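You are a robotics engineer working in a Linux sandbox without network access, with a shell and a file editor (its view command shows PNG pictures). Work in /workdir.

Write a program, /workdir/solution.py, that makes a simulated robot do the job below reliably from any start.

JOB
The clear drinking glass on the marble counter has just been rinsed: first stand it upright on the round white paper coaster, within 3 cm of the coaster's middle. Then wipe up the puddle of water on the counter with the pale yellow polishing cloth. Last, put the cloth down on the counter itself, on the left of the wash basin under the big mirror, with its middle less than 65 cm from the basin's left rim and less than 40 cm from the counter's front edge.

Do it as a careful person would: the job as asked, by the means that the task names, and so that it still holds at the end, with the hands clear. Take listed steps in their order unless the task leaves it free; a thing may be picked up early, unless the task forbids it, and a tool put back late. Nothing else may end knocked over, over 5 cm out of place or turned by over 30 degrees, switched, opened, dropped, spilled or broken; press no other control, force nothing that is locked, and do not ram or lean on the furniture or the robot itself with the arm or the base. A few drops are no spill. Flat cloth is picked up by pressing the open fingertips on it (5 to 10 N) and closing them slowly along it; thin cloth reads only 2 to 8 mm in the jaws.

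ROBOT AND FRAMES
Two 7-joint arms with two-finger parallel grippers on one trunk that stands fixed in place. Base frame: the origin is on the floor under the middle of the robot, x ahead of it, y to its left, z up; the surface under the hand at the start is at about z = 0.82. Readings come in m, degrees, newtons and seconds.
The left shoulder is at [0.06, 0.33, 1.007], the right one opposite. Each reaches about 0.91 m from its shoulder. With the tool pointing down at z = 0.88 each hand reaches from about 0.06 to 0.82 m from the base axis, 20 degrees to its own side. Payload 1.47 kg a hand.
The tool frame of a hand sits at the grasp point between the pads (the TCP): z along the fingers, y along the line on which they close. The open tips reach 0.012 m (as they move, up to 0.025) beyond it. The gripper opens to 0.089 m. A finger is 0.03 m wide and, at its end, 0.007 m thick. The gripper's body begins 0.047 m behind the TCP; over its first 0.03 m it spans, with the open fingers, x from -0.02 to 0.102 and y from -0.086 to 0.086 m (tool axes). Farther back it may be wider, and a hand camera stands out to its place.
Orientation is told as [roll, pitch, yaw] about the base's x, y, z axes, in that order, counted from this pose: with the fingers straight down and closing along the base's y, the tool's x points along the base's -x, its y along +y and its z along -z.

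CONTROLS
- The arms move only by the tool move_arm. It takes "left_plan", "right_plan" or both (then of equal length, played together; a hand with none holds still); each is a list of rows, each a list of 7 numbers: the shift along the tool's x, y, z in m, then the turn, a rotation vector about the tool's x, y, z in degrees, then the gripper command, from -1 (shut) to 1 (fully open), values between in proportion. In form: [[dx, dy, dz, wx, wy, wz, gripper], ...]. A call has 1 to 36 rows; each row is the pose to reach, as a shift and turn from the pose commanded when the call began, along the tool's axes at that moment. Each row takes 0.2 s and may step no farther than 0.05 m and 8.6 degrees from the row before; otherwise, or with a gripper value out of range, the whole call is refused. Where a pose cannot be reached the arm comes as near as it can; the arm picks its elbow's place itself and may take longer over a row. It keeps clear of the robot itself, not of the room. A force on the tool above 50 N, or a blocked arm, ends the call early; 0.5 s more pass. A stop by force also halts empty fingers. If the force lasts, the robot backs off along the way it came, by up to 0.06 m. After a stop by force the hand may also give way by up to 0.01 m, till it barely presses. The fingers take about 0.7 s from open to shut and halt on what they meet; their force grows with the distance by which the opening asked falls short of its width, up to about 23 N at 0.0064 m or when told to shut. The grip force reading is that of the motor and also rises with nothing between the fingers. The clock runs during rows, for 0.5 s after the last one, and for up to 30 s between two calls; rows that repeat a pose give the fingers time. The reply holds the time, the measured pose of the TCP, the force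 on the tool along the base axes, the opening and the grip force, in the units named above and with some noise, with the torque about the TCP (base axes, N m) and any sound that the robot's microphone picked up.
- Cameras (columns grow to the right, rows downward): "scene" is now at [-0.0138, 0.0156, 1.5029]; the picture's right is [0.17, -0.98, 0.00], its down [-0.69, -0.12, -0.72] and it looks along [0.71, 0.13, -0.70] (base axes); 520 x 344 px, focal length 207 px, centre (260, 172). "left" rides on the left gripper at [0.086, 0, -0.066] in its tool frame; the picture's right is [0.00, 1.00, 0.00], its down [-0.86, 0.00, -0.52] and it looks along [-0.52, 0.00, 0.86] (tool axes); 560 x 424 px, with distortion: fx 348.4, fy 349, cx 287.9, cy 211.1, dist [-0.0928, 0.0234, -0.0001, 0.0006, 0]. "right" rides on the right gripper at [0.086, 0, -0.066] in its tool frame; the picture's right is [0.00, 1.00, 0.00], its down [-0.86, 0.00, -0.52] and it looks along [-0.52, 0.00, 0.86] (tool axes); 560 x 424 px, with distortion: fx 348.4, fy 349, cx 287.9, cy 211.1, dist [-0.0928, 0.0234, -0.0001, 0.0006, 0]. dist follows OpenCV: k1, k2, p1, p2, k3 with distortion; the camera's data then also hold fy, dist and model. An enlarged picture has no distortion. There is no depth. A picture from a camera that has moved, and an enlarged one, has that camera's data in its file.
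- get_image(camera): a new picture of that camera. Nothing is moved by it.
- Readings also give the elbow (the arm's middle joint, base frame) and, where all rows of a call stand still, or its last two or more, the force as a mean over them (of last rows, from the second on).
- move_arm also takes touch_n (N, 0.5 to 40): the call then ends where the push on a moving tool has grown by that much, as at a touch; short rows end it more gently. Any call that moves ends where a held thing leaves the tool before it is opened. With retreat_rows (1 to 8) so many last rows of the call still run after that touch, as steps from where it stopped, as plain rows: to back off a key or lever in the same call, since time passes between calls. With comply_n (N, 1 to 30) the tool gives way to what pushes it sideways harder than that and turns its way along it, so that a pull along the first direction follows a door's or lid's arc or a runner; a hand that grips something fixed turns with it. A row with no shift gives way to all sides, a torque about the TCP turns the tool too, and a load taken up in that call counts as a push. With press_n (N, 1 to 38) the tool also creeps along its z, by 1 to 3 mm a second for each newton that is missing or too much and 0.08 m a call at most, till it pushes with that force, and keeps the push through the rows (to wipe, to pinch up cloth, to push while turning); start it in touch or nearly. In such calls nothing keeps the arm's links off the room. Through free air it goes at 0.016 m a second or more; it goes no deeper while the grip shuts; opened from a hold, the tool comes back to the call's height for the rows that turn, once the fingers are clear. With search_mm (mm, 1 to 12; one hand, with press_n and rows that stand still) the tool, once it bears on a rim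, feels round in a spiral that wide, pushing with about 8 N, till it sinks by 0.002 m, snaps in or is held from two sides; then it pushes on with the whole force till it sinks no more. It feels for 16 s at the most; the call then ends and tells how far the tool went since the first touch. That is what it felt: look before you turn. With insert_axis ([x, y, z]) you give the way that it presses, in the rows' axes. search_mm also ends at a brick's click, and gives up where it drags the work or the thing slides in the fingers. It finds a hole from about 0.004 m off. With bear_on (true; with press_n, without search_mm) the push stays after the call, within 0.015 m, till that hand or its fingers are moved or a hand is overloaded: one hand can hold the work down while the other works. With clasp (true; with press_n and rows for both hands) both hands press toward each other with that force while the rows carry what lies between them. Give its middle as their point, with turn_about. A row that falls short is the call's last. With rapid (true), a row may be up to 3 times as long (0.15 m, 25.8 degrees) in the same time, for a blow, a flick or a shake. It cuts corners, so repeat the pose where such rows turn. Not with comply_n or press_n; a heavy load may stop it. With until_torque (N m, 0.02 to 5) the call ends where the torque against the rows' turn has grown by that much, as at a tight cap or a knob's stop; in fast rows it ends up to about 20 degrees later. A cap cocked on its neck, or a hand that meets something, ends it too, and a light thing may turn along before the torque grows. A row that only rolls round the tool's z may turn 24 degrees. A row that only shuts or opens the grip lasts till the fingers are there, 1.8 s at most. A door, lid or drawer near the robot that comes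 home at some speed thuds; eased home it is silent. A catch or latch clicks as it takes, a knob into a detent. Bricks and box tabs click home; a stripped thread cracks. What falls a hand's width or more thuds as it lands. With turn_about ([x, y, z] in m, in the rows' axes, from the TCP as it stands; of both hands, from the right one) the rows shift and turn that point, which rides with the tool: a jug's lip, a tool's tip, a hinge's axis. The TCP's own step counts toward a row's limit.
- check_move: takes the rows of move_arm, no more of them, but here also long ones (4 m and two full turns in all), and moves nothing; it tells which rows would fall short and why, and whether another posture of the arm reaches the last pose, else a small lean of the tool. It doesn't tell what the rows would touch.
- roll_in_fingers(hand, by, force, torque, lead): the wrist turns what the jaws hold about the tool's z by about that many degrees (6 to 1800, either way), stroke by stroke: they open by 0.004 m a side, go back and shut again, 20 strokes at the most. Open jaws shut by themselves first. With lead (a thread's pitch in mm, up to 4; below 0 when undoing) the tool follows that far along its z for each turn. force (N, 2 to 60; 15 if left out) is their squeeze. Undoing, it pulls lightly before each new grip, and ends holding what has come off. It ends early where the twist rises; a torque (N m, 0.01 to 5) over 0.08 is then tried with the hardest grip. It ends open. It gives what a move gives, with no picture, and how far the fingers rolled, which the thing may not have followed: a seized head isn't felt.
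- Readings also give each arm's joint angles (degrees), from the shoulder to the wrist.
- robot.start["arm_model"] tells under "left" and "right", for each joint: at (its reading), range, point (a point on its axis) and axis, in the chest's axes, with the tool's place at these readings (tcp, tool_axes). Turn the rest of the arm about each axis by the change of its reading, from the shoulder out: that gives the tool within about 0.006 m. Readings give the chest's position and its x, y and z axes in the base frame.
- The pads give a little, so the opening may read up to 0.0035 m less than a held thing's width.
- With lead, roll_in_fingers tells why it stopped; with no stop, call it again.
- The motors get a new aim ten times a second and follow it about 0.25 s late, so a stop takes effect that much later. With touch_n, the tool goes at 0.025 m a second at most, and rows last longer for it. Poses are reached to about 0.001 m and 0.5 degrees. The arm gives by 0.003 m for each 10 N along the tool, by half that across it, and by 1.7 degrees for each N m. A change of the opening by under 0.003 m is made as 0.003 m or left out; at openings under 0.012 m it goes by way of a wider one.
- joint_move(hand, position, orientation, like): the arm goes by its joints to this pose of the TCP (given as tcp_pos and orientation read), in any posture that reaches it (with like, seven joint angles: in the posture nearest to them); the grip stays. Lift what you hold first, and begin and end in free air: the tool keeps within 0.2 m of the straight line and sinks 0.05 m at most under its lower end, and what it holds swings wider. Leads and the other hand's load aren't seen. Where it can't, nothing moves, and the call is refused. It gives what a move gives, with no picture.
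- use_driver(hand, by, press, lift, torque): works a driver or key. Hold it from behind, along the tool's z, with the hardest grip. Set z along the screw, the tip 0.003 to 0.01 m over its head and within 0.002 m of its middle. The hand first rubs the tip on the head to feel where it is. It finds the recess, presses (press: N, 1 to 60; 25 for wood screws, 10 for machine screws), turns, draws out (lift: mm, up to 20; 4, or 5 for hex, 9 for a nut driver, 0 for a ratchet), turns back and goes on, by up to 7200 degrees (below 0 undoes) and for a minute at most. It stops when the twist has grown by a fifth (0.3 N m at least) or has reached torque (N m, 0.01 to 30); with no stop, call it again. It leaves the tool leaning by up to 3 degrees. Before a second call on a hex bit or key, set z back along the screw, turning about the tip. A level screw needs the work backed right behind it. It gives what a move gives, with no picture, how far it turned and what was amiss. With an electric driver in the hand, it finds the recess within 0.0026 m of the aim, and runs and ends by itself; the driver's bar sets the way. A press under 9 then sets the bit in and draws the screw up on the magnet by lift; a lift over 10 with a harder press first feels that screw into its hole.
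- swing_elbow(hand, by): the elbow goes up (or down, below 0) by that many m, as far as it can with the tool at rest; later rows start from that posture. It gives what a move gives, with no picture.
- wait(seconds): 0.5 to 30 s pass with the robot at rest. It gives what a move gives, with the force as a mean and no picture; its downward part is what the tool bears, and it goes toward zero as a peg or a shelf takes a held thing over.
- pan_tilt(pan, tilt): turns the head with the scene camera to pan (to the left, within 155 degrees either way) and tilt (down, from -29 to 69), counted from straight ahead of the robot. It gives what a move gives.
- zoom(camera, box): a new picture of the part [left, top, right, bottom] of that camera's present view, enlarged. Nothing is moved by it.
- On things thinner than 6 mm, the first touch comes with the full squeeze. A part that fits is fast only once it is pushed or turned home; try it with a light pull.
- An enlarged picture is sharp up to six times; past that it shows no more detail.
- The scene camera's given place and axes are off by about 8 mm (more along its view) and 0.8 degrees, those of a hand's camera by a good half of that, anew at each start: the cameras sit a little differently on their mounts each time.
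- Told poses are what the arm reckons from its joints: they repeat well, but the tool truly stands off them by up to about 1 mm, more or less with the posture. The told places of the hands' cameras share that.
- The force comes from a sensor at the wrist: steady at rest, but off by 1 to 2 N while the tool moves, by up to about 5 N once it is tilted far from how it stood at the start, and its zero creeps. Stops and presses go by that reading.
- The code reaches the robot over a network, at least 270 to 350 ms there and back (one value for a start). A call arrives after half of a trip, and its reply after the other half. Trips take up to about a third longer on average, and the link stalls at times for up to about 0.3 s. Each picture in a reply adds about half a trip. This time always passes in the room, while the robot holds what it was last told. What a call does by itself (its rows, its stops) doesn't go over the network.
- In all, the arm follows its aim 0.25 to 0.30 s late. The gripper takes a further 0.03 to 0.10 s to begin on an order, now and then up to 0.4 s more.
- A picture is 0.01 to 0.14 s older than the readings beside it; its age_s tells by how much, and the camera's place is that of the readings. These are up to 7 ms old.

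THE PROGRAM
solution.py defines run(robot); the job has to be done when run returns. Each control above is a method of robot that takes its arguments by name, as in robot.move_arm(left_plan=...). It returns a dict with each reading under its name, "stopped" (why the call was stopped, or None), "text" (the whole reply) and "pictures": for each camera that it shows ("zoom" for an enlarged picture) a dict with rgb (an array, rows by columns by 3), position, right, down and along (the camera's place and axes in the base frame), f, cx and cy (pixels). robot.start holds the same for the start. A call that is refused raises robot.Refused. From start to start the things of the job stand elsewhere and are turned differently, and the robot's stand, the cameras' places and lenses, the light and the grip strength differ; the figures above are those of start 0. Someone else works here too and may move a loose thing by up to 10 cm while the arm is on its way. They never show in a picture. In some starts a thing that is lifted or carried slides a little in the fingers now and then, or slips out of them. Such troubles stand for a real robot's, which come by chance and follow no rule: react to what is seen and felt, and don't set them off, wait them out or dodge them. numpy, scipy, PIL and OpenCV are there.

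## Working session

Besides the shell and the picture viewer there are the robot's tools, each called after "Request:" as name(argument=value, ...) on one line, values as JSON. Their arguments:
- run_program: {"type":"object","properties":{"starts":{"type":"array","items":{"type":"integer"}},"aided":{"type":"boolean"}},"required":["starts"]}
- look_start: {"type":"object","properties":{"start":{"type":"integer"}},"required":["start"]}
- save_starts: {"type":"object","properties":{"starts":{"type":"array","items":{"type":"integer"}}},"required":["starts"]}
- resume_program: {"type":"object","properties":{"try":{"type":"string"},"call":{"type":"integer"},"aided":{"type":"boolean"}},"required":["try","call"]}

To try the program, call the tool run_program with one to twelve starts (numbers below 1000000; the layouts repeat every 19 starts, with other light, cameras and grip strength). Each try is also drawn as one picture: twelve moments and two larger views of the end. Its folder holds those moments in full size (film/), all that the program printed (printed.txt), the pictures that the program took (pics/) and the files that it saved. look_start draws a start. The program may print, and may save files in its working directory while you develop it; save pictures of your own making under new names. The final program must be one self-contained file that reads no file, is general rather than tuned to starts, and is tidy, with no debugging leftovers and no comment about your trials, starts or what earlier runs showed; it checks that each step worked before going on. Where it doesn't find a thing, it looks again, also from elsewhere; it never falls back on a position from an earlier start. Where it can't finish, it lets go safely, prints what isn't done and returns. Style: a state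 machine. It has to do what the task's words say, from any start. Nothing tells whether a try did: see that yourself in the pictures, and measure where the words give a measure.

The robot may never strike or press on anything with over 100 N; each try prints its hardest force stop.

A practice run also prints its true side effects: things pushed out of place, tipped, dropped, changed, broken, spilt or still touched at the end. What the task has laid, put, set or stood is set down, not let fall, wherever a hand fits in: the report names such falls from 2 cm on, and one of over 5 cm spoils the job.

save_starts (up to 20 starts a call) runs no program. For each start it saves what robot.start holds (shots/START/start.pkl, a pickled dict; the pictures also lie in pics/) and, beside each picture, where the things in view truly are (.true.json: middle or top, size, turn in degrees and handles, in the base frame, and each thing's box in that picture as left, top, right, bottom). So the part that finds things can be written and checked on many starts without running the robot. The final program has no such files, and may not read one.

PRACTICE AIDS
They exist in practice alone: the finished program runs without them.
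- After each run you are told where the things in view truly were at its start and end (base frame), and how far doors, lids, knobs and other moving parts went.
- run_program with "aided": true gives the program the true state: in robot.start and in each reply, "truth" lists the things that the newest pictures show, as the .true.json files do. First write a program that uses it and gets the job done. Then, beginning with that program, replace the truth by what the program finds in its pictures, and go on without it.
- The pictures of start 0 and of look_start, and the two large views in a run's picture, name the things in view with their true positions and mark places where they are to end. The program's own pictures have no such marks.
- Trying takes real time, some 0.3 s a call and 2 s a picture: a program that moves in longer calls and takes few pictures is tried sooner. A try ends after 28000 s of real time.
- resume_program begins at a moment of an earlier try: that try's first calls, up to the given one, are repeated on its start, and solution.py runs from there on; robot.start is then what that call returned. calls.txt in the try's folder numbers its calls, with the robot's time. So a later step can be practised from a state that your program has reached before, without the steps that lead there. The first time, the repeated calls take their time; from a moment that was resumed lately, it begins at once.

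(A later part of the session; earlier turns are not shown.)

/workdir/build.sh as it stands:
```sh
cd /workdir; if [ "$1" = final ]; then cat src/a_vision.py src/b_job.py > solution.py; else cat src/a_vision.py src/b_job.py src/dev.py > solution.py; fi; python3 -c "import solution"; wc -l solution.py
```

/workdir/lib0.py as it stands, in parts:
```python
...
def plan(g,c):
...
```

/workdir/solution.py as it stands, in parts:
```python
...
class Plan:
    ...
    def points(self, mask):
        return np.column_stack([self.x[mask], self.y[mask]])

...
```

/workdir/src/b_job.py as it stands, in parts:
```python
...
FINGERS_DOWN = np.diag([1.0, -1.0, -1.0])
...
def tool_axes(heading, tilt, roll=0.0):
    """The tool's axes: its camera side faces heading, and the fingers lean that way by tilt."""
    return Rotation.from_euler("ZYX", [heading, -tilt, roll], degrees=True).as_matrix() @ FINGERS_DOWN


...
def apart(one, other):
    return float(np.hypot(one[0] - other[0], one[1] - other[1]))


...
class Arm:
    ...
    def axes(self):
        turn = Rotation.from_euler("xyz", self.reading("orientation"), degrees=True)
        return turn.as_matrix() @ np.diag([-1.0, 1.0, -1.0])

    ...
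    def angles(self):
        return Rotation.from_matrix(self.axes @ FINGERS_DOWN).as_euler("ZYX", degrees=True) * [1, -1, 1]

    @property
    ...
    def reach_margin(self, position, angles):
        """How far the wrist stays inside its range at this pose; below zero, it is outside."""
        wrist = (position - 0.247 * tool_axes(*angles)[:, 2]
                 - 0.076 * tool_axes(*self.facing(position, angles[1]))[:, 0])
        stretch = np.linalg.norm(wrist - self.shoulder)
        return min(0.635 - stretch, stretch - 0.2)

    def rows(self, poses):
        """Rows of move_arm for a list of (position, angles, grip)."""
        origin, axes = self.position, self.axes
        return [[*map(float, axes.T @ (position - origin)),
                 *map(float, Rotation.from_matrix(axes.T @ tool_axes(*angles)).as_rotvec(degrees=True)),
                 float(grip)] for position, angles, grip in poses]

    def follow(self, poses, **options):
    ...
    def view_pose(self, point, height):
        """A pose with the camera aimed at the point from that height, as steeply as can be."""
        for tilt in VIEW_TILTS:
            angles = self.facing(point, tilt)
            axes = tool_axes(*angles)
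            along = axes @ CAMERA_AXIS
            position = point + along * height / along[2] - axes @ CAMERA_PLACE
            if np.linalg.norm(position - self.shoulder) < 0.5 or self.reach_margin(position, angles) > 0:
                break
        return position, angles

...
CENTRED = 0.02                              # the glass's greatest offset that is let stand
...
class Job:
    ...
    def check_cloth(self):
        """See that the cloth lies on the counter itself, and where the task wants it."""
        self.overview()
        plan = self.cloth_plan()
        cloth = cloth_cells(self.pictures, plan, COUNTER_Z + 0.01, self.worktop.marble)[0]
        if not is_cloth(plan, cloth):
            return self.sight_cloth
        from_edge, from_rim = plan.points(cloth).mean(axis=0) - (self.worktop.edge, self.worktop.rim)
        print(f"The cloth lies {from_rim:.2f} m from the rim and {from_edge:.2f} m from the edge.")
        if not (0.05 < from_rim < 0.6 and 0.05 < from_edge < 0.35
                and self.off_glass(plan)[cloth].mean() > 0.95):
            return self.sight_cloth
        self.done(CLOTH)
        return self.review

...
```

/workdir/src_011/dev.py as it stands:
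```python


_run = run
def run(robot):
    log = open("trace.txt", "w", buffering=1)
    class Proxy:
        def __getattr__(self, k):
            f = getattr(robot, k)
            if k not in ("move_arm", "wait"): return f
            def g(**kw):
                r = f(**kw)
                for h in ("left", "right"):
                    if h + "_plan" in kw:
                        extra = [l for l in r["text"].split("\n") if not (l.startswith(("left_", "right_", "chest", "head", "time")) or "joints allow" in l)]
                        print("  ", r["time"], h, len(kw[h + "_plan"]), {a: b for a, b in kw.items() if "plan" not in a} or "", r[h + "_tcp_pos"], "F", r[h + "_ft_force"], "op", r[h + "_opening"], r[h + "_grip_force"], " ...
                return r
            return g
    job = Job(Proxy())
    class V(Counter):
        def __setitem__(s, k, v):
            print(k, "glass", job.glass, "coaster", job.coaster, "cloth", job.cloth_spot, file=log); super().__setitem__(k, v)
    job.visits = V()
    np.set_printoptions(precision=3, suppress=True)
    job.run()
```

```bash
cd /workdir && rm -f tmp/faults/* && sh build.sh final && awk 'length>100{print FILENAME": "FNR": "length}' solution.py; python3 -m pyflakes solution.py 2>&1 | head; grep -n -i -E "dev|debug|trace|open\(|start [0-9]|trial" solution.py; sed -n '/^# -* the job/,$p' solution.py | sed -n 1,290p
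```

```text
981 solution.py
solution.py: 335: 102
solution.py: 379: 104
solution.py: 403: 104
solution.py: 471: 105
solution.py: 673: 101
solution.py: 925: 101
python3.13: No module named pyflakes
# ---------------------------------------------------------------- the job

GLASS = "stand the glass on the coaster"
PUDDLE = "wipe up the puddle"
CLOTH = "put the cloth down left of the basin"

HEAD_POSES = ((0, 52), (8, 48), (-8, 56))
MOST_VISITS = 8                             # to any one state
MOST_SETBACKS = 4                           # in any one state
GLASS_LIFT = 0.025
CENTRED = 0.02                              # the glass's greatest offset that is let stand
CLOTH_HANG = 0.23                           # how far the cloth hangs below the fingers
CLOTH_TRAIL = np.array([0.05, 0.0])         # from the fingers to the middle of the laid cloth
CLOTH_TILT = 30.0
DROP_MARGIN = 0.025                         # round the puddle, for drops that are pushed aside


class Job:
    """The state machine: each state is a method that returns the next state, or None."""

    def __init__(self, robot):
        self.robot = robot
        self.left, self.right = Arm(robot, "left", 1), Arm(robot, "right", -1)
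        self.arm = self.right               # the arm at work; the other one is parked
        self.todo = [GLASS, PUDDLE, CLOTH]
        self.visits, self.setbacks = Counter(), Counter()
        self.held = None                    # GLASS or CLOTH while it is in the fingers
        self.head_shift = np.zeros(3)       # puts the head camera in the hands' frame
        self.pictures = []
        self.worktop = self.coaster = self.glass = self.puddle = None
        self.glass_guesses = []
        self.tilt = self.empty_force = None
        self.wet_pictures = self.hand_marble = None
        self.cloth_view = self.cloth_spot = None

    def run(self):
        state = self.unfold
        while state is not None:
            name = state.__name__
            self.visits[name] += 1
            if self.visits[name] > MOST_VISITS or self.setbacks[name] >= MOST_SETBACKS:
                print(f"Giving up at {name}.")
                break
            try:
                state = state()
            except (Interrupted, self.robot.Refused) as trouble:
                print(f"{name}: {trouble}")
                self.setbacks[name] += 1
                state = self.recover
        self.withdraw()
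        print("Not done: " + "; ".join(self.todo) + "." if self.todo else "All done.")

    # ------------------------------------------------------------ shared steps

    def use(self, arm):
        if arm is not self.arm:
            self.arm.park()
            self.arm = arm
        return arm

    def look(self, spot, height=0.28):
        """A hand camera's picture of a spot on the counter."""
        point = at(spot, COUNTER_Z)
        if self.arm.view_pose(point, height)[1][1] > VIEW_TILTS[0]:
            self.use(self.left if spot[1] > 0 else self.right)
        return self.arm.look_at(point, height)

    def search_spots(self):
        """Spots whose views together cover the counter left of the basin."""
        return [np.array([self.worktop.edge + x, self.worktop.rim + y])
                for y in (0.05, 0.3, 0.55, 0.8) for x in (0.12, 0.32)]

    def turn_head(self, attempt):
        pan, tilt = HEAD_POSES[attempt % len(HEAD_POSES)]
        self.robot.pan_tilt(pan=pan, tilt=tilt)

    def shifted(self, picture):
        return {**picture, "position": np.asarray(picture["position"]) + self.head_shift}

    def close_up(self, whole, xs, ys):
        """An enlarged head picture of a rectangle on the counter."""
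        box = box_around(whole, [(x, y) for x in xs for y in ys])
        return self.shifted(self.robot.zoom(camera="scene", box=box)["pictures"]["zoom"])

    def overview(self):
        """Park the hands and picture the counter from the head: close-ups, then the whole."""
        self.left.park()
        self.right.park()
        whole = self.shifted(self.robot.get_image(camera="scene")["pictures"]["scene"])
        self.pictures = [self.close_up(whole, xs, ys) for xs in ((0.24, 0.62), (0.55, 1.05))
                         for ys in ((-0.2, 0.2), (0.12, 0.5), (-0.5, -0.12))] + [whole]

    def done(self, step):
        self.todo = [other for other in self.todo if other != step]

    def next_step(self):
        if self.held == CLOTH:
            return self.wipe if PUDDLE in self.todo else self.lay_cloth
        if GLASS in self.todo:
            return self.survey
        if self.puddle is None:
            return self.sight_puddle
        return self.seek_cloth if CLOTH in self.todo else None

    # ------------------------------------------------------------ looking round

    def unfold(self):
        """Take both hands out of the head's view, with their cameras facing outward."""
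        reply = self.robot.move_arm(left_plan=self.left.unfolding(),
                                    right_plan=self.right.unfolding())
        self.left.reply = self.right.reply = reply
        if reply["stopped"]:
            raise Interrupted(reply["stopped"])
        return self.survey

    def survey(self):
        """Find the counter's outline, and roughly the coaster and the glass."""
        self.turn_head(self.visits["survey"] - 1)
        self.overview()
        self.worktop = find_worktop(self.pictures) or self.worktop
        if self.worktop is None:
            return self.survey
        if self.glass is not None and self.head_sees_glass_placed():
            self.done(GLASS)
            return self.next_step()
        plan = Plan(0.2, 0.9, -0.55, 0.6, 0.001)
        allowed = on_worktop(plan, self.worktop)
        self.coaster = find_coaster(self.pictures, plan, allowed, 0.42)
        candidates = glass_candidates(self.pictures, plan, allowed, self.coaster)
        self.glass_guesses = [middle for middle, _ in candidates]
        if self.coaster is not None:
            self.choose_grasp(self.glass_guesses[0])
        return self.sight_coaster

    # ------------------------------------------------------------ the glass

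    def choose_grasp(self, glass):
        """Take the arm and the tilt that reach the glass, and if possible the coaster, best."""
        def merit(choice):
            arm, tilt = choice
            here, there = arm.pinch_margin(glass, tilt), arm.pinch_margin(self.coaster, tilt)
            return min(here, there, 0.04) - 0.0005 * tilt - (here < 0) + 0.004 * (arm is self.arm)

        arm, self.tilt = max(((arm, tilt) for arm in (self.left, self.right)
                              for tilt in (15, 20, 25, 30, 35)), key=merit)
        self.use(arm)

    def coaster_in(self, pictures, spot, least):
        plan = Plan.around(spot, 0.2)
        return find_coaster(pictures, plan, on_worktop(plan, self.worktop), least)

    def glass_in(self, pictures, spot, radius, coaster):
        """The glass within a radius of the spot, if one place stands out clearly."""
        plan = Plan.around(spot, radius + 0.06)
        allowed = on_worktop(plan, self.worktop) & (plan.distance(spot) < radius)
        (middle, best), (_, second), _ = glass_candidates(pictures, plan, allowed, coaster)
        return middle if best > max(0.1, 1.35 * second) else None

    def head_sees_glass_placed(self):
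        """Whether the last overview shows the glass, where it was left, centred on the coaster."""
        plan = Plan.around(self.glass, 0.12)
        coaster = find_coaster(self.pictures, plan, plan.distance(self.glass) < 0.05, 0.3)
        glass = None if coaster is None else self.glass_in(self.pictures, coaster, 0.08, coaster)
        return glass is not None and apart(glass, coaster) < CENTRED

    def sight_coaster(self):
        guesses = [] if self.coaster is None else [self.coaster]
        for spot in guesses + self.search_spots():
            found = self.coaster_in([self.look(spot)], spot, 0.42)
            if found is not None:
                self.coaster = found
                return self.sight_glass
        return self.survey

    def sight_glass(self):
        """Measure the glass from straight above."""
        for spot in self.glass_guesses + self.search_spots():
            found = self.glass_in([self.look(spot)], spot, 0.15, self.coaster)
            if found is not None and apart(found, spot) > 0.04:
                found = self.glass_in([self.look(found)], found, 0.15, self.coaster)
            if found is not None:
                self.glass = found
                self.glass_guesses = [found]
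                return self.grasp_glass if apart(found, self.coaster) > CENTRED else self.check_glass
        return self.survey

    def grasp_glass(self):
        """Hover, make sure that the glass is still there, pinch its wall and lift it."""
        self.choose_grasp(self.glass)
        arm = self.arm
        position, angles = arm.wall_pinch(self.glass, self.tilt)
        if apart(arm.position, position) > 0.15:
            arm.move(at(position, CLEAR_Z + 0.04), angles)
        arm.move(at(position, CLEAR_Z - 0.01), angles, grip=0.1)
        self.empty_force = arm.upward_force
        bare_coaster = self.coaster if apart(self.glass, self.coaster) > 0.06 else None
        found = self.glass_in([arm.picture()], self.glass, 0.14, bare_coaster)
        if found is None or apart(found, self.glass) > 0.015:
            print("The glass is not under the hand; looking again.")
            self.glass_guesses = [self.glass] if found is None else [found, self.glass]
            return self.sight_glass
        position, angles = arm.wall_pinch(found, self.tilt)
        if arm.move(position, angles, speed=0.08, touch_n=5):
            arm.wall_side *= -1
            raise Interrupted("a finger met something on its way into the glass")
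        self.held = GLASS
        arm.move(grip=-0.55, rows=3)
        arm.squeeze()
        if not arm.holds_something:
            raise Interrupted("the fingers missed the glass")
        arm.move(position + [0, 0, GLASS_LIFT], speed=0.05, hold=1)
        self.glass = found
        self.feel_glass()
        return self.carry_glass

    def feel_glass(self):
        if not self.arm.holds_something or self.empty_force - self.arm.upward_force < 1.5:
            raise Interrupted("the glass does not hang in the fingers")

    def carry_glass(self):
        """Carry the glass low, a short way at a time, and follow the coaster if it has moved."""
        arm = self.arm
        legs = int(np.ceil(apart(self.glass, self.coaster) / 0.12 + 1e-6))
        for spot in np.linspace(self.glass, self.coaster, legs + 1)[1:]:
            if arm.pinch_margin(spot, self.tilt) < -0.01:
                raise Interrupted("the other arm has to take the glass on")
            arm.move(*arm.wall_pinch(spot, self.tilt, GLASS_LIFT), speed=0.1)
            self.glass = spot
            self.feel_glass()
        found = self.coaster_in([arm.picture()], self.coaster, 0.3)
        if found is not None:               # else the fingers hide it, and check_glass decides
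            self.coaster = found
        return self.carry_glass if apart(self.coaster, self.glass) > 0.008 else self.set_glass

    def set_glass(self):
        self.let_go()
        return self.check_glass

    def check_glass(self):
        """See from above that the glass stands in the middle of the coaster."""
        whole = self.look(self.glass, 0.26)
        pictures = [self.arm.close_up(whole, self.glass), whole]
        coaster = self.coaster_in(pictures, self.glass, 0.38)
        glass = self.glass_in(pictures, self.glass, 0.09, coaster)
        if coaster is None or glass is None:
            print("The hand camera does not show the glass on the coaster; looking again.")
            return self.survey
        self.coaster, self.glass = coaster, glass
        if apart(glass, coaster) > CENTRED:
            print("The glass stands off the coaster's middle.")
            return self.grasp_glass
        self.done(GLASS)
        return self.next_step()

    # ------------------------------------------------------------ the puddle

    def off_glass(self, plan):
        return on_worktop(plan, self.worktop) & (plan.distance(self.glass) > 0.075)

    def sight_puddle(self):
        """Find the puddle from the head, then from the hand, which also corrects the head."""
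        if self.visits["sight_puddle"] > 1:
            self.turn_head(self.visits["sight_puddle"] - 1)
        self.overview()
        plan = Plan(0.2, 0.9, -0.55, 0.6, 0.002)
        from_head = find_puddle(self.pictures, plan, self.off_glass(plan))
        if from_head is None:
            return self.sight_puddle
        spot = from_head.mean(axis=0)
        plan = Plan.around(spot, 0.15, 0.002)
        for aside in ((0, 0), (-0.04, 0.03), (-0.02, -0.05)):
            picture = self.use(self.right).look_at(at(spot + aside, COUNTER_Z), 0.28)
            from_hand = find_puddle([picture], plan, self.off_glass(plan))
            if from_hand is not None and 0.75 < len(from_hand) / len(from_head) < 1.33:
                break
        else:
            return self.sight_puddle
        tone, seen = plan.view([picture], COUNTER_Z)
        self.hand_marble = np.median(tone[seen], axis=0)
        shift = at(from_hand.mean(axis=0) - spot, 0.0)
        self.head_shift = self.head_shift + shift
        self.pictures = [{**p, "position": p["position"] + shift} for p in self.pictures]
        self.worktop = find_worktop(self.pictures) or self.worktop
        self.wet_pictures = self.pictures
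        self.puddle = from_head + shift[:2]
        return self.sight_cloth

    def stroke_path(self, heading, margin):
        """Lanes to and fro over the puddle and a margin round it, keeping off the glass."""
        frame = np.array([direction(heading), direction(heading + 90)])
```

```bash
cd /workdir && python3 - <<'E'
b=open('src/b_job.py').read()
def rep(s,old,new):
    assert s.count(old)==1,(s.count(old),old); return s.replace(old,new)
b=rep(b,'''    return Rotation.from_euler("ZYX", [heading, -tilt, roll], degrees=True).as_matrix() @ FINGERS_DOWN
''','''    turn = Rotation.from_euler("ZYX", [heading, -tilt, roll], degrees=True)
    return turn.as_matrix() @ FINGERS_DOWN
''')
b=rep(b,'''        return Rotation.from_matrix(self.axes @ FINGERS_DOWN).as_euler("ZYX", degrees=True) * [1, -1, 1]
''','''        turn = Rotation.from_matrix(self.axes @ FINGERS_DOWN)
        return turn.as_euler("ZYX", degrees=True) * [1, -1, 1]
''')
b=rep(b,'''        origin, axes = self.position, self.axes
        return [[*map(float, axes.T @ (position - origin)),
                 *map(float, Rotation.from_matrix(axes.T @ tool_axes(*angles)).as_rotvec(degrees=True)),
                 float(grip)] for position, angles, grip in poses]
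''','''        origin, to_tool = self.position, self.axes.T
        return [np.r_[to_tool @ (position - origin),
                      Rotation.from_matrix(to_tool @ tool_axes(*angles)).as_rotvec(degrees=True),
                      grip].tolist() for position, angles, grip in poses]
''')
b=rep(b,'''            if np.linalg.norm(position - self.shoulder) < 0.5 or self.reach_margin(position, angles) > 0:
''','''            near = np.linalg.norm(position - self.shoulder) < 0.5
            if near or self.reach_margin(position, angles) > 0:
''')
b=rep(b,'''                return self.grasp_glass if apart(found, self.coaster) > CENTRED else self.check_glass
''','''                in_place = apart(found, self.coaster) < CENTRED
                return self.check_glass if in_place else self.grasp_glass
''')
b=rep(b,'''        from_edge, from_rim = plan.points(cloth).mean(axis=0) - (self.worktop.edge, self.worktop.rim)
''','''        x, y = plan.points(cloth).mean(axis=0)
        from_edge, from_rim = x - self.worktop.edge, y - self.worktop.rim
''')
open('src/b_job.py','w').write(b)
E
sh build.sh final && awk 'length>100{print FILENAME": "FNR": "length}' solution.py; python3 - <<'E'
import ast,re
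src=open('/workdir/solution.py').read(); t=ast.parse(src)
names=[n.name for n in ast.walk(t) if isinstance(n,(ast.FunctionDef,ast.ClassDef))]+[x.id for n in t.body if isinstance(n,ast.Assign) for x in n.targets]
print('unused:',[n for n in names if len(re.findall(r'\b'+n+r'\b',src))<2])
E
sed -n '/def stroke_path/,$p' solution.py
```

```text
986 solution.py
unused: []
    def stroke_path(self, heading, margin):
        """Lanes to and fro over the puddle and a margin round it, keeping off the glass."""
        frame = np.array([direction(heading), direction(heading + 90)])
        (near, low), (far, high) = np.percentile(self.puddle @ frame.T, [0, 100], axis=0)
        near, far = near - margin + 0.005, far + 0.015
        low, high = low - margin + 0.015, high + margin - 0.015
        lanes = np.linspace(low, high, 1 + max(int(np.ceil((high - low) / 0.035)), 1))
        path = []
        for index, lane in enumerate(lanes):
            path += [np.array([end, lane]) @ frame for end in ((far, near), (near, far))[index % 2]]
        return [self.glass + (point - self.glass) * max(1, 0.105 / apart(point, self.glass))
                for point in path]

    def wipe(self):
        """Lay the cloth on beside the puddle and rub it over, the hand's back to the glass."""
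        arm = self.arm
        middle = self.puddle.mean(axis=0)
        outward = bearing(arm.shoulder, middle)
        heading = float(np.clip(bearing(self.glass, middle), outward - 125, outward + 125))
        close, wide = self.stroke_path(heading, 0.0), self.stroke_path(heading, DROP_MARGIN)
        self.lower_cloth(close[0], heading)
        for points in (close[1:], close[-2::-1], wide, wide[-2::-1]):
            poses, last = [], arm.position
            for point in points:
                count = int(np.ceil(apart(last, point) / (0.07 * ROW_TIME) + 1e-6))
                line = np.linspace(last, at(point, last[2]), count + 1)[1:]
                poses += [(position, arm.angles, -1.0) for position in line]
                last = line[-1]
            arm.follow(poses, press_n=5)
            self.feel_cloth()
        return self.check_dry

    def wiped_area(self):
        middle = self.puddle.mean(axis=0)
        plan = Plan.around(middle, 0.14, 0.002)
        return plan, self.off_glass(plan) & (plan.distance(middle) < 0.09)

    def check_dry(self):
        """Hold the cloth aside and see from the head that the puddle's outline is gone."""
        self.arm.move(at(self.arm.position, COUNTER_Z + 0.15), speed=0.1)
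        self.hang_cloth(self.lay_spot() - CLOTH_TRAIL, 0.0)
        x, y = self.puddle.mean(axis=0)
        after = self.close_up(self.pictures[-1], (x - 0.15, x + 0.15), (y - 0.15, y + 0.15))
        left = outline_left(self.wet_pictures, [after], *self.wiped_area())
        print(f"After wiping, {max(left, 0):.0%} of the puddle's outline shows.")
        if left < 0.06:
            self.done(PUDDLE)
        return self.next_step()

    # ------------------------------------------------------------ the cloth

    def cloth_plan(self):
        """Where the cloth can show: the counter and what stands on it, but not the mirror."""
        edge, rim = self.worktop.edge, self.worktop.rim
        return Plan(edge - 0.1, edge + 0.65, rim - 0.15, rim + 0.9, 0.003)

    def seek_cloth(self):
        self.overview()
        return self.sight_cloth

    def sight_cloth(self):
        """Find the cloth and the height at which it lies, from two views."""
        arm = self.use(self.right)
        top = COUNTER_Z + 0.11
        plan = self.cloth_plan()
        first = self.pictures, self.worktop.marble
        spots = self.search_spots()
        while True:
            cloth = cloth_cells(first[0], plan, top, first[1])[0]
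            if is_cloth(plan, cloth):
                break
            if not spots:
                return self.seek_cloth
            first = [arm.look_at(at(spots.pop(0), top), 0.27)], self.hand_marble
        x, y = pinch_spot(plan, cloth)
        aim = np.array([min(x, self.worktop.edge + 0.5), y, top])       # clear of the mirror
        self.cloth_view = [arm.look_at(aim, 0.27)], self.hand_marble
        z, agreement = cloth_height(first, self.cloth_view, plan)
        cloth = cloth_cells(self.cloth_view[0], plan, z, self.hand_marble)[0]
        if agreement < 0.5 or not is_cloth(plan, cloth):
            print("The two views of the cloth disagree; looking again.")
            return self.seek_cloth
        self.cloth_spot = at(pinch_spot(plan, cloth), z)
        return self.pinch_cloth

    def pinch_cloth(self):
        """Press the open fingertips on the cloth, close them slowly, and lift it."""
        arm, spot = self.arm, self.cloth_spot
        angles = np.array([0.3 * bearing(arm.shoulder, spot), CLOTH_TILT, 0.0])
        while arm.reach_margin(spot + [0, 0, 0.03], angles) < 0 and angles[1] < 45:
            angles[1] += 5
        arm.move(at(spot, max(spot[2] + 0.06, CLEAR_Z)), angles, grip=1.0)
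        z, agreement = cloth_height(self.cloth_view, ([arm.picture()], self.hand_marble),
                                    Plan.around(spot, 0.2, 0.003))
        if agreement < 0.75 or abs(z - spot[2]) > 0.035:
            print("The cloth is not under the hand; looking again.")
            return self.seek_cloth
        if not arm.move(at(spot, max(spot[2] - 0.04, COUNTER_Z)), speed=0.05, touch_n=4):
            raise Interrupted("the fingers did not come down on the cloth")
        self.held = CLOTH
        arm.move(rows=4, press_n=7)
        arm.move(grip=-0.65, rows=17, press_n=7)
        arm.squeeze()
        self.feel_cloth()
        lifted = arm.position + [0, 0, CLOTH_HANG - 0.01]
        while arm.reach_margin(lifted, angles) < 0.005 and apart(lifted, arm.shoulder) > 0.5:
            lifted[:2] -= 0.01 * direction(bearing(arm.shoulder, lifted))
        arm.move(lifted, speed=0.1)
        self.feel_cloth()
        return self.next_step()

    def feel_cloth(self):
        if not self.arm.holds_something:
            raise Interrupted("the cloth is not in the fingers")

    def hang_cloth(self, point, heading):
        """Bring the hanging cloth to where lowering it to the point begins."""
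        self.arm.move(at(point + 0.075 * direction(heading), COUNTER_Z + CLOTH_HANG),
                      [heading, 0.0, 0.0], speed=0.15)
        self.feel_cloth()

    def lower_cloth(self, point, heading):
        """Lower the cloth on a slant, so that it trails out flat, until the fingers bear on it."""
        self.hang_cloth(point, heading)
        self.arm.move(at(point, COUNTER_Z + 0.06), speed=0.1)
        touched = self.arm.move(at(point, COUNTER_Z), speed=0.05, touch_n=3)
        self.feel_cloth()
        if not touched:
            raise Interrupted("the counter was not felt under the cloth")

    def lay_spot(self):
        """A free place for the cloth's middle, as near to the basin as leaves it room."""
        spots = [np.array([self.worktop.edge + 0.2, self.worktop.rim + y])
                 for y in (0.18, 0.15, 0.3, 0.4, 0.5)]
        return max(spots, key=lambda spot: min(apart(spot, self.glass), 0.2))

    def lay_cloth(self):
        self.lower_cloth(self.lay_spot() - CLOTH_TRAIL, 0.0)
        self.let_go()
        return self.check_cloth

    def check_cloth(self):
        """See that the cloth lies on the counter itself, and where the task wants it."""
        self.overview()
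        plan = self.cloth_plan()
        cloth = cloth_cells(self.pictures, plan, COUNTER_Z + 0.01, self.worktop.marble)[0]
        if not is_cloth(plan, cloth):
            return self.sight_cloth
        x, y = plan.points(cloth).mean(axis=0)
        from_edge, from_rim = x - self.worktop.edge, y - self.worktop.rim
        print(f"The cloth lies {from_rim:.2f} m from the rim and {from_edge:.2f} m from the edge.")
        if not (0.05 < from_rim < 0.6 and 0.05 < from_edge < 0.35
                and self.off_glass(plan)[cloth].mean() > 0.95):
            return self.sight_cloth
        self.done(CLOTH)
        return self.review

    def review(self):
        """With the hands and their shadows gone, see that the first two steps still hold."""
        plan, wiped = self.wiped_area()
        cloth = cloth_cells(self.pictures, plan, COUNTER_Z, self.worktop.marble)[0]
        if plan.area(wet_cells(self.pictures, plan) & wiped & ~grow(cloth, 18)) > 2e-4:
            print("There is still water on the counter.")
            self.todo = [PUDDLE, CLOTH]
        if not unchanged(self.wet_pictures, self.pictures, self.glass):
            self.todo.insert(0, GLASS)
            return self.check_glass
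        return self.next_step()

    # ------------------------------------------------------------ letting go

    def let_go(self):
        """Set down the glass if it is still held, open the fingers, and withdraw upward."""
        arm = self.arm
        if self.held == GLASS and arm.holds_something:
            standing = arm.wall_pinch(self.glass, self.tilt)[0][2]
            if self.empty_force - arm.upward_force > 1.0:
                arm.move(at(arm.position, standing - 0.012), speed=0.05, touch_n=3)
            arm.move(grip=-0.3, rows=6, hold=2)
        elif self.held == CLOTH:
            arm.move(grip=0.5, rows=8, hold=2)
        self.held = None
        arm.rise(CLEAR_Z)

    def recover(self):
        """Get the hand clear after an interruption, and take the job up where it stands."""
        self.left.reply = self.right.reply = self.robot.wait(seconds=0.5)
        if self.held == CLOTH and self.arm.holds_something:
            self.arm.rise(COUNTER_Z + CLOTH_HANG)
        else:
            self.let_go()
        return self.next_step()

    def withdraw(self):
        """End with empty hands, clear of the counter."""
        try:
            if self.held == CLOTH and self.arm.holds_something:
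                self.lower_cloth(self.lay_spot() - CLOTH_TRAIL, 0.0)
            self.let_go()
            self.arm.park()
        except (Interrupted, self.robot.Refused) as trouble:
            print(f"The hand could not withdraw fully: {trouble}")


def run(robot):
    Job(robot).run()
```

Request:
run_program(starts=[51,52,53,54,55,56,57,58,59,60,61,62])

```text
start 51: the program ran to its end; ended at 172 s after 75 calls; force stops 0; side effects: none; picture: runs/015_start51/film.png
truly, at the start (base frame, m): drinking glass middle [0.464, -0.141, 0.864], turned 109.0 degrees; right coaster top [0.607, 0.341, 0.82], turned -108.0 degrees; polishing cloth middle [0.771, -0.058, 0.919], its own corners [[0.862, 0.049, 0.921], [0.864, -0.166, 0.921], [0.859, -0.171, 0.918], [0.899, 0.071, 0.918]], 54% lying open; wash counter top [0.46, 0.08, 0.82], turned -90.0 degrees; paper coaster middle [0.607, 0.341, 0.82], turned -128.0 degrees
truly, at the end (base frame, m): drinking glass middle [0.607, 0.343, 0.864], turned 167.0 degrees; right coaster top [0.607, 0.341, 0.82], turned -108.0 degrees; polishing cloth middle [0.431, -0.102, 0.833], its own corners [[0.507, -0.056, 0.827], [0.495, -0.143, 0.824], [0.478, -0.114, 0.822], [0.501, -0.015, 0.822]], 36% lying open; wash counter top [0.46, 0.08, 0.82], turned -90.0 degrees
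truly, parts that move: mirror light button slides from 0 (shut) to 4 (open) mm: -0 at the start, -0 to -0 on the way, -0 at the end; top supply drawer slides from 0 (shut) to 360 (open) mm: 0 at the start, 0 to 0 on the way, 0 at the end; bamboo box drawer slides from 0 (shut) to 150 (open) mm: 0 at the start, 0 to 0 on the way, 0 at the end; middle supply drawer slides from 0 (shut) to 360 (open) mm: 0 at the start, 0 to 0 on the way, 0 at the end
After wiping, 3% of the puddle's outline shows.
The cloth lies 0.17 m from the rim and 0.19 m from the edge.
All done.

start 52: the program ran to its end; ended at 174 s after 78 calls; force stops 0; side effects: none; picture: runs/015_start52/film.png
truly, at the start (base frame, m): drinking glass middle [0.482, -0.221, 0.864], turned -105.0 degrees; right coaster top [0.47, 0.176, 0.82], turned -144.0 degrees; polishing cloth middle [0.871, -0.108, 0.919], its own corners [[0.962, -0.001, 0.921], [0.964, -0.216, 0.921], [0.959, -0.221, 0.918], [0.999, 0.021, 0.918]], 54% lying open; wash counter top [0.56, 0.03, 0.82], turned -90.0 degrees; paper coaster middle [0.47, 0.176, 0.82], turned -165.0 degrees
truly, at the end (base frame, m): drinking glass middle [0.469, 0.181, 0.864], turned -60.0 degrees; right coaster top [0.47, 0.176, 0.82], turned -144.0 degrees; polishing cloth middle [0.521, -0.18, 0.834], its own corners [[0.596, -0.116, 0.827], [0.576, -0.172, 0.822], [0.563, -0.157, 0.822], [0.612, -0.095, 0.822]], 23% lying open; wash counter top [0.56, 0.03, 0.82], turned -90.0 degrees
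truly, parts that move: top supply drawer slides from 0 (shut) to 360 (open) mm: 0 at the start, 0 to 0 on the way, 0 at the end; bamboo box drawer slides from 0 (shut) to 150 (open) mm: 0 at the start, 0 to 0 on the way, 0 at the end; mirror light button slides from 0 (shut) to 4 (open) mm: -0 at the start, -0 to -0 on the way, -0 at the end; middle supply drawer slides from 0 (shut) to 360 (open) mm: 0 at the start, 0 to 0 on the way, 0 at the end
After wiping, 2% of the puddle's outline shows.
The cloth lies 0.15 m from the rim and 0.18 m from the edge.
All done.

start 53: the program ran to its end; ended at 169 s after 74 calls; force stops 0; side effects: none; picture: runs/015_start53/film.png
truly, at the start (base frame, m): drinking glass middle [0.682, -0.114, 0.864], turned 97.0 degrees; right coaster top [0.704, 0.296, 0.82], turned 146.0 degrees; polishing cloth middle [0.871, -0.108, 0.919], its own corners [[0.962, -0.001, 0.921], [0.964, -0.216, 0.921], [0.959, -0.221, 0.918], [0.999, 0.021, 0.918]], 54% lying open; wash counter top [0.56, 0.03, 0.82], turned -90.0 degrees; paper coaster middle [0.704, 0.296, 0.82], turned 125.0 degrees; top supply drawer middle [0.564, 0.09, 0.643], slid to 0.0 (shut 0.0, open 0.36); wash basin stopper middle [0.702, -0.575, 0.679], turned to 90.0 degrees (shut 0.0, open 90.0)
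truly, at the end (base frame, m): drinking glass middle [0.705, 0.299, 0.864], turned 128.0 degrees; right coaster top [0.704, 0.296, 0.82], turned 146.0 degrees; polishing cloth middle [0.518, -0.154, 0.834], its own corners [[0.594, -0.095, 0.826], [0.578, -0.166, 0.823], [0.576, -0.156, 0.83], [0.581, -0.063, 0.822]], 28% lying open; wash counter top [0.56, 0.03, 0.82], turned -90.0 degrees
truly, parts that move: top supply drawer slides from 0 (shut) to 360 (open) mm: 0 at the start, 0 to 0 on the way, 0 at the end; wash basin stopper turns from 0 (shut) to 90 (open) degrees: 90 at the start, 90 to 90 on the way, 90 at the end; mirror light button slides from 0 (shut) to 4 (open) mm: -0 at the start, -0 to -0 on the way, -0 at the end; bamboo box drawer slides from 0 (shut) to 150 (open) mm: 0 at the start, 0 to 0 on the way, 0 at the end; middle supply drawer slides from 0 (shut) to 360 (open) mm: 0 at the start, 0 to 0 on the way, 0 at the end
After wiping, 1% of the puddle's outline shows.
The cloth lies 0.17 m from the rim and 0.18 m from the edge.
All done.

start 54: the program ran to its end; ended at 166 s after 75 calls; force stops 0; side effects: none; picture: runs/015_start54/film.png
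truly, at the start (base frame, m): drinking glass middle [0.484, -0.196, 0.864], turned -73.0 degrees; right coaster top [0.71, 0.301, 0.82], turned -66.0 degrees; polishing cloth middle [0.821, -0.158, 0.919], its own corners [[0.912, -0.051, 0.921], [0.914, -0.266, 0.921], [0.909, -0.271, 0.918], [0.949, -0.029, 0.918]], 54% lying open; wash counter top [0.51, -0.02, 0.82], turned -90.0 degrees
truly, at the end (base frame, m): drinking glass middle [0.714, 0.303, 0.864], turned -9.0 degrees; right coaster top [0.71, 0.301, 0.82], turned -66.0 degrees; polishing cloth middle [0.472, -0.231, 0.835], its own corners [[0.549, -0.17, 0.824], [0.525, -0.223, 0.822], [0.516, -0.208, 0.822], [0.566, -0.145, 0.822]], 23% lying open; wash counter top [0.51, -0.02, 0.82], turned -90.0 degrees
truly, parts that move: mirror light button slides from 0 (shut) to 4 (open) mm: -0 at the start, -0 to -0 on the way, -0 at the end; bamboo box drawer slides from 0 (shut) to 150 (open) mm: 0 at the start, 0 to 0 on the way, 0 at the end; top supply drawer slides from 0 (shut) to 360 (open) mm: 0 at the start, 0 to 0 on the way, 0 at the end; middle supply drawer slides from 0 (shut) to 360 (open) mm: 0 at the start, 0 to 0 on the way, 0 at the end
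After wiping, 1% of the puddle's outline shows.
The cloth lies 0.14 m from the rim and 0.19 m from the edge.
All done.

start 55: the program ran to its end; ended at 177 s after 75 calls; force stops 0; side effects: none; picture: runs/015_start55/film.png
truly, at the start (base frame, m): drinking glass middle [0.547, -0.148, 0.864], turned 54.0 degrees; right coaster top [0.63, 0.323, 0.82], turned -2.0 degrees; polishing cloth middle [0.821, -0.058, 0.919], its own corners [[0.912, 0.049, 0.921], [0.914, -0.166, 0.921], [0.909, -0.171, 0.918], [0.949, 0.071, 0.918]], 54% lying open; wash counter top [0.51, 0.08, 0.82], turned -90.0 degrees; paper coaster middle [0.63, 0.323, 0.82], turned -23.0 degrees
truly, at the end (base frame, m): drinking glass middle [0.633, 0.322, 0.864], turned 102.0 degrees; right coaster top [0.63, 0.323, 0.82], turned -2.0 degrees; polishing cloth middle [0.472, -0.144, 0.835], its own corners [[0.551, -0.088, 0.824], [0.539, -0.136, 0.822], [0.529, -0.115, 0.822], [0.581, -0.073, 0.822]], 22% lying open; wash counter top [0.51, 0.08, 0.82], turned -90.0 degrees
truly, parts that move: top supply drawer slides from 0 (shut) to 360 (open) mm: 0 at the start, 0 to 0 on the way, 0 at the end; mirror light button slides from 0 (shut) to 4 (open) mm: -0 at the start, -0 to -0 on the way, -0 at the end; bamboo box drawer slides from 0 (shut) to 150 (open) mm: 0 at the start, 0 to 0 on the way, 0 at the end; middle supply drawer slides from 0 (shut) to 360 (open) mm: 0 at the start, 0 to 0 on the way, 0 at the end
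After wiping, 2% of the puddle's outline shows.
The cloth lies 0.14 m from the rim and 0.19 m from the edge.
All done.

start 56: the program ran to its end; ended at 173 s after 76 calls; force stops 0; side effects: none; picture: runs/015_start56/film.png
truly, at the start (base frame, m): drinking glass middle [0.398, -0.3, 0.864], turned -133.0 degrees; right coaster top [0.517, 0.281, 0.82], turned -137.0 degrees; polishing cloth middle [0.821, -0.158, 0.919], its own corners [[0.912, -0.051, 0.921], [0.914, -0.266, 0.921], [0.909, -0.271, 0.918], [0.949, -0.029, 0.918]], 54% lying open; wash counter top [0.51, -0.02, 0.82], turned -90.0 degrees; paper coaster middle [0.517, 0.281, 0.82], turned -158.0 degrees
truly, at the end (base frame, m): drinking glass middle [0.526, 0.275, 0.864], turned -58.0 degrees; right coaster top [0.517, 0.281, 0.82], turned -137.0 degrees; polishing cloth middle [0.481, -0.219, 0.838], its own corners [[0.541, -0.155, 0.828], [0.551, -0.235, 0.823], [0.544, -0.219, 0.829], [0.536, -0.129, 0.822]], 22% lying open; wash counter top [0.51, -0.02, 0.82], turned -90.0 degrees
truly, parts that move: top supply drawer slides from 0 (shut) to 360 (open) mm: 0 at the start, 0 to 0 on the way, 0 at the end; bamboo box drawer slides from 0 (shut) to 150 (open) mm: 0 at the start, 0 to 0 on the way, 0 at the end; wash basin stopper turns from 0 (shut) to 90 (open) degrees: 90 at the start, 90 to 90 on the way, 90 at the end; mirror light button slides from 0 (shut) to 4 (open) mm: -0 at the start, -0 to -0 on the way, -0 at the end; middle supply drawer slides from 0 (shut) to 360 (open) mm: 0 at the start, 0 to 0 on the way, 0 at the end
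After wiping, 0% of the puddle's outline shows.
The cloth lies 0.15 m from the rim and 0.19 m from the edge.
All done.

start 57: the program ran to its end; ended at 173 s after 74 calls; force stops 0; side effects: none; picture: runs/015_start57/film.png
truly, at the start (base frame, m): drinking glass middle [0.649, -0.193, 0.864], turned -151.0 degrees; right coaster top [0.589, 0.187, 0.82], turned -131.0 degrees; polishing cloth middle [0.821, -0.108, 0.919], its own corners [[0.912, -0.001, 0.921], [0.914, -0.216, 0.921], [0.909, -0.221, 0.918], [0.949, 0.021, 0.918]], 54% lying open; wash counter top [0.51, 0.03, 0.82], turned -90.0 degrees; paper coaster middle [0.589, 0.187, 0.82], turned -151.0 degrees
truly, at the end (base frame, m): drinking glass middle [0.59, 0.189, 0.864], turned -112.0 degrees; right coaster top [0.589, 0.187, 0.82], turned -131.0 degrees; polishing cloth middle [0.467, -0.122, 0.837], its own corners [[0.547, -0.097, 0.83], [0.516, -0.185, 0.823], [0.498, -0.187, 0.822], [0.556, -0.118, 0.822]], 18% lying open; wash counter top [0.51, 0.03, 0.82], turned -90.0 degrees
truly, parts that move: top supply drawer slides from 0 (shut) to 360 (open) mm: 0 at the start, 0 to 0 on the way, 0 at the end; bamboo box drawer slides from 0 (shut) to 150 (open) mm: 0 at the start, 0 to 0 on the way, 0 at the end; mirror light button slides from 0 (shut) to 4 (open) mm: -0 at the start, -0 to -0 on the way, -0 at the end; middle supply drawer slides from 0 (shut) to 360 (open) mm: 0 at the start, 0 to 0 on the way, 0 at the end
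After wiping, 2% of the puddle's outline shows.
The cloth lies 0.19 m from the rim and 0.18 m from the edge.
All done.

start 58: the program ran to its end; ended at 178 s after 77 calls; force stops 0; side effects: none; picture: runs/015_start58/film.png
truly, at the start (base frame, m): drinking glass middle [0.409, -0.205, 0.864], turned 83.0 degrees; right coaster top [0.643, 0.266, 0.82], turned -43.0 degrees; polishing cloth middle [0.771, -0.108, 0.919], its own corners [[0.862, -0.001, 0.921], [0.864, -0.216, 0.921], [0.859, -0.221, 0.918], [0.899, 0.021, 0.918]], 54% lying open; wash counter top [0.46, 0.03, 0.82], turned -90.0 degrees; paper coaster middle [0.643, 0.266, 0.82], turned -64.0 degrees; bamboo box drawer middle [0.752, -0.096, 0.853], slid to 0.0 (shut 0.0, open 0.15)
truly, at the end (base frame, m): drinking glass middle [0.649, 0.264, 0.864], turned 146.0 degrees; right coaster top [0.643, 0.266, 0.82], turned -43.0 degrees; polishing cloth middle [0.426, -0.109, 0.835], its own corners [[0.514, -0.095, 0.822], [0.475, -0.182, 0.823], [0.475, -0.166, 0.822], [0.54, -0.118, 0.823]], 22% lying open; wash counter top [0.46, 0.03, 0.82], turned -90.0 degrees; hair dryer middle [0.686, 0.745, 0.857], turned -90.0 degrees
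truly, parts that move: bamboo box drawer slides from 0 (shut) to 150 (open) mm: 0 at the start, 0 to 0 on the way, 0 at the end; mirror light button slides from 0 (shut) to 4 (open) mm: -0 at the start, -0 to -0 on the way, -0 at the end; top supply drawer slides from 0 (shut) to 360 (open) mm: 0 at the start, 0 to 0 on the way, 0 at the end; middle supply drawer slides from 0 (shut) to 360 (open) mm: 0 at the start, 0 to 0 on the way, 0 at the end
After wiping, 3% of the puddle's outline shows.
The cloth lies 0.21 m from the rim and 0.19 m from the edge.
All done.

start 59: the program ran to its end; ended at 168 s after 75 calls; force stops 0; side effects: none; picture: runs/015_start59/film.png
truly, at the start (base frame, m): drinking glass middle [0.632, -0.153, 0.864], turned -15.0 degrees; right coaster top [0.646, 0.399, 0.82], turned -177.0 degrees; polishing cloth middle [0.871, -0.058, 0.919], its own corners [[0.962, 0.049, 0.921], [0.964, -0.166, 0.921], [0.959, -0.171, 0.918], [0.999, 0.071, 0.918]], 54% lying open; wash counter top [0.56, 0.08, 0.82], turned -90.0 degrees; paper coaster middle [0.646, 0.399, 0.82], turned 162.0 degrees; top supply drawer middle [0.564, 0.14, 0.643], slid to 0.0 (shut 0.0, open 0.36)
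truly, at the end (base frame, m): drinking glass middle [0.651, 0.403, 0.864], turned 35.0 degrees; right coaster top [0.646, 0.399, 0.82], turned -177.0 degrees; polishing cloth middle [0.53, -0.119, 0.835], its own corners [[0.604, -0.072, 0.826], [0.586, -0.118, 0.821], [0.577, -0.099, 0.822], [0.624, -0.035, 0.822]], 23% lying open; wash counter top [0.56, 0.08, 0.82], turned -90.0 degrees
truly, parts that move: top supply drawer slides from 0 (shut) to 360 (open) mm: 0 at the start, 0 to 0 on the way, 0 at the end; bamboo box drawer slides from 0 (shut) to 150 (open) mm: 0 at the start, 0 to 0 on the way, 0 at the end; mirror light button slides from 0 (shut) to 4 (open) mm: -0 at the start, -0 to -0 on the way, -0 at the end; middle supply drawer slides from 0 (shut) to 360 (open) mm: 0 at the start, 0 to 0 on the way, 0 at the end
After wiping, 1% of the puddle's outline shows.
The cloth lies 0.15 m from the rim and 0.18 m from the edge.
All done.

start 60: the program ran to its end; ended at 178 s after 77 calls; force stops 0; side effects: none; picture: runs/015_start60/film.png
truly, at the start (base frame, m): drinking glass middle [0.544, -0.218, 0.864], turned -150.0 degrees; right coaster top [0.404, 0.305, 0.82], turned -103.0 degrees; polishing cloth middle [0.821, -0.058, 0.919], its own corners [[0.912, 0.049, 0.921], [0.914, -0.165, 0.921], [0.909, -0.17, 0.918], [0.949, 0.072, 0.918]], 54% lying open; wash counter top [0.51, 0.08, 0.82], turned -90.0 degrees; paper coaster middle [0.404, 0.305, 0.82], turned -124.0 degrees
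truly, at the end (base frame, m): drinking glass middle [0.405, 0.309, 0.864], turned -97.0 degrees; right coaster top [0.404, 0.305, 0.82], turned -103.0 degrees; polishing cloth middle [0.472, -0.099, 0.838], its own corners [[0.53, 0.002, 0.822], [0.541, -0.139, 0.822], [0.537, -0.13, 0.826], [0.585, -0.052, 0.829]], 29% lying open; wash counter top [0.51, 0.08, 0.82], turned -90.0 degrees
truly, parts that move: top supply drawer slides from 0 (shut) to 360 (open) mm: 0 at the start, 0 to 0 on the way, 0 at the end; bamboo box drawer slides from 0 (shut) to 150 (open) mm: 0 at the start, 0 to 0 on the way, 0 at the end; wash basin stopper turns from 0 (shut) to 90 (open) degrees: 90 at the start, 90 to 90 on the way, 90 at the end; mirror light button slides from 0 (shut) to 4 (open) mm: -0 at the start, -0 to -0 on the way, -0 at the end; middle supply drawer slides from 0 (shut) to 360 (open) mm: 0 at the start, 0 to 0 on the way, 0 at the end
After wiping, 2% of the puddle's outline shows.
The cloth lies 0.18 m from the rim and 0.18 m from the edge.
All done.

start 61: the program ran to its end; ended at 170 s after 73 calls; force stops 0; side effects: none; picture: runs/015_start61/film.png
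truly, at the start (base frame, m): drinking glass middle [0.516, -0.131, 0.864], turned 16.0 degrees; right coaster top [0.459, 0.213, 0.82], turned 99.0 degrees; polishing cloth middle [0.771, -0.158, 0.919], its own corners [[0.862, -0.051, 0.921], [0.864, -0.266, 0.921], [0.859, -0.271, 0.918], [0.899, -0.029, 0.918]], 54% lying open; wash counter top [0.46, -0.02, 0.82], turned -90.0 degrees; paper coaster middle [0.459, 0.213, 0.82], turned 78.0 degrees; bamboo box drawer middle [0.752, -0.146, 0.853], slid to 0.0 (shut 0.0, open 0.15); top supply drawer middle [0.464, 0.04, 0.643], slid to 0.0 (shut 0.0, open 0.36)
truly, at the end (base frame, m): drinking glass middle [0.467, 0.213, 0.864], turned 52.0 degrees; right coaster top [0.459, 0.213, 0.82], turned 99.0 degrees; polishing cloth middle [0.425, -0.199, 0.836], its own corners [[0.491, -0.114, 0.822], [0.492, -0.239, 0.825], [0.465, -0.242, 0.822], [0.543, -0.174, 0.823]], 31% lying open; wash counter top [0.46, -0.02, 0.82], turned -90.0 degrees; hair dryer middle [0.686, 0.695, 0.857], turned -90.0 degrees
truly, parts that move: bamboo box drawer slides from 0 (shut) to 150 (open) mm: 0 at the start, 0 to 0 on the way, 0 at the end; top supply drawer slides from 0 (shut) to 360 (open) mm: 0 at the start, 0 to 0 on the way, 0 at the end; mirror light button slides from 0 (shut) to 4 (open) mm: -0 at the start, -0 to -0 on the way, -0 at the end; middle supply drawer slides from 0 (shut) to 360 (open) mm: 0 at the start, 0 to 0 on the way, 0 at the end
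After wiping, 0% of the puddle's outline shows.
The cloth lies 0.17 m from the rim and 0.18 m from the edge.
All done.

start 62: the program ran to its end; ended at 178 s after 82 calls; force stops 0; side effects: none; picture: runs/015_start62/film.png
truly, at the start (base frame, m): drinking glass middle [0.466, -0.334, 0.864], turned -91.0 degrees; right coaster top [0.478, 0.105, 0.82], turned 8.0 degrees; polishing cloth middle [0.871, -0.158, 0.919], its own corners [[0.962, -0.051, 0.921], [0.964, -0.266, 0.921], [0.959, -0.271, 0.918], [0.999, -0.029, 0.918]], 54% lying open; wash counter top [0.56, -0.02, 0.82], turned -90.0 degrees; paper coaster middle [0.478, 0.105, 0.82], turned -12.0 degrees
truly, at the end (base frame, m): drinking glass middle [0.484, 0.106, 0.864], turned -36.0 degrees; right coaster top [0.478, 0.105, 0.82], turned 8.0 degrees; polishing cloth middle [0.528, -0.198, 0.832], its own corners [[0.604, -0.153, 0.822], [0.596, -0.227, 0.822], [0.593, -0.22, 0.827], [0.615, -0.142, 0.822]], 32% lying open; wash counter top [0.56, -0.02, 0.82], turned -90.0 degrees
truly, parts that move: top supply drawer slides from 0 (shut) to 360 (open) mm: 0 at the start, 0 to 0 on the way, 0 at the end; bamboo box drawer slides from 0 (shut) to 150 (open) mm: 0 at the start, 0 to 0 on the way, 0 at the end; mirror light button slides from 0 (shut) to 4 (open) mm: -0 at the start, -0 to -0 on the way, -0 at the end; middle supply drawer slides from 0 (shut) to 360 (open) mm: 0 at the start, 0 to 0 on the way, 0 at the end
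The hand camera does not show the glass on the coaster; looking again.
After wiping, 2% of the puddle's outline shows.
The cloth lies 0.17 m from the rim and 0.19 m from the edge.
All done.
```

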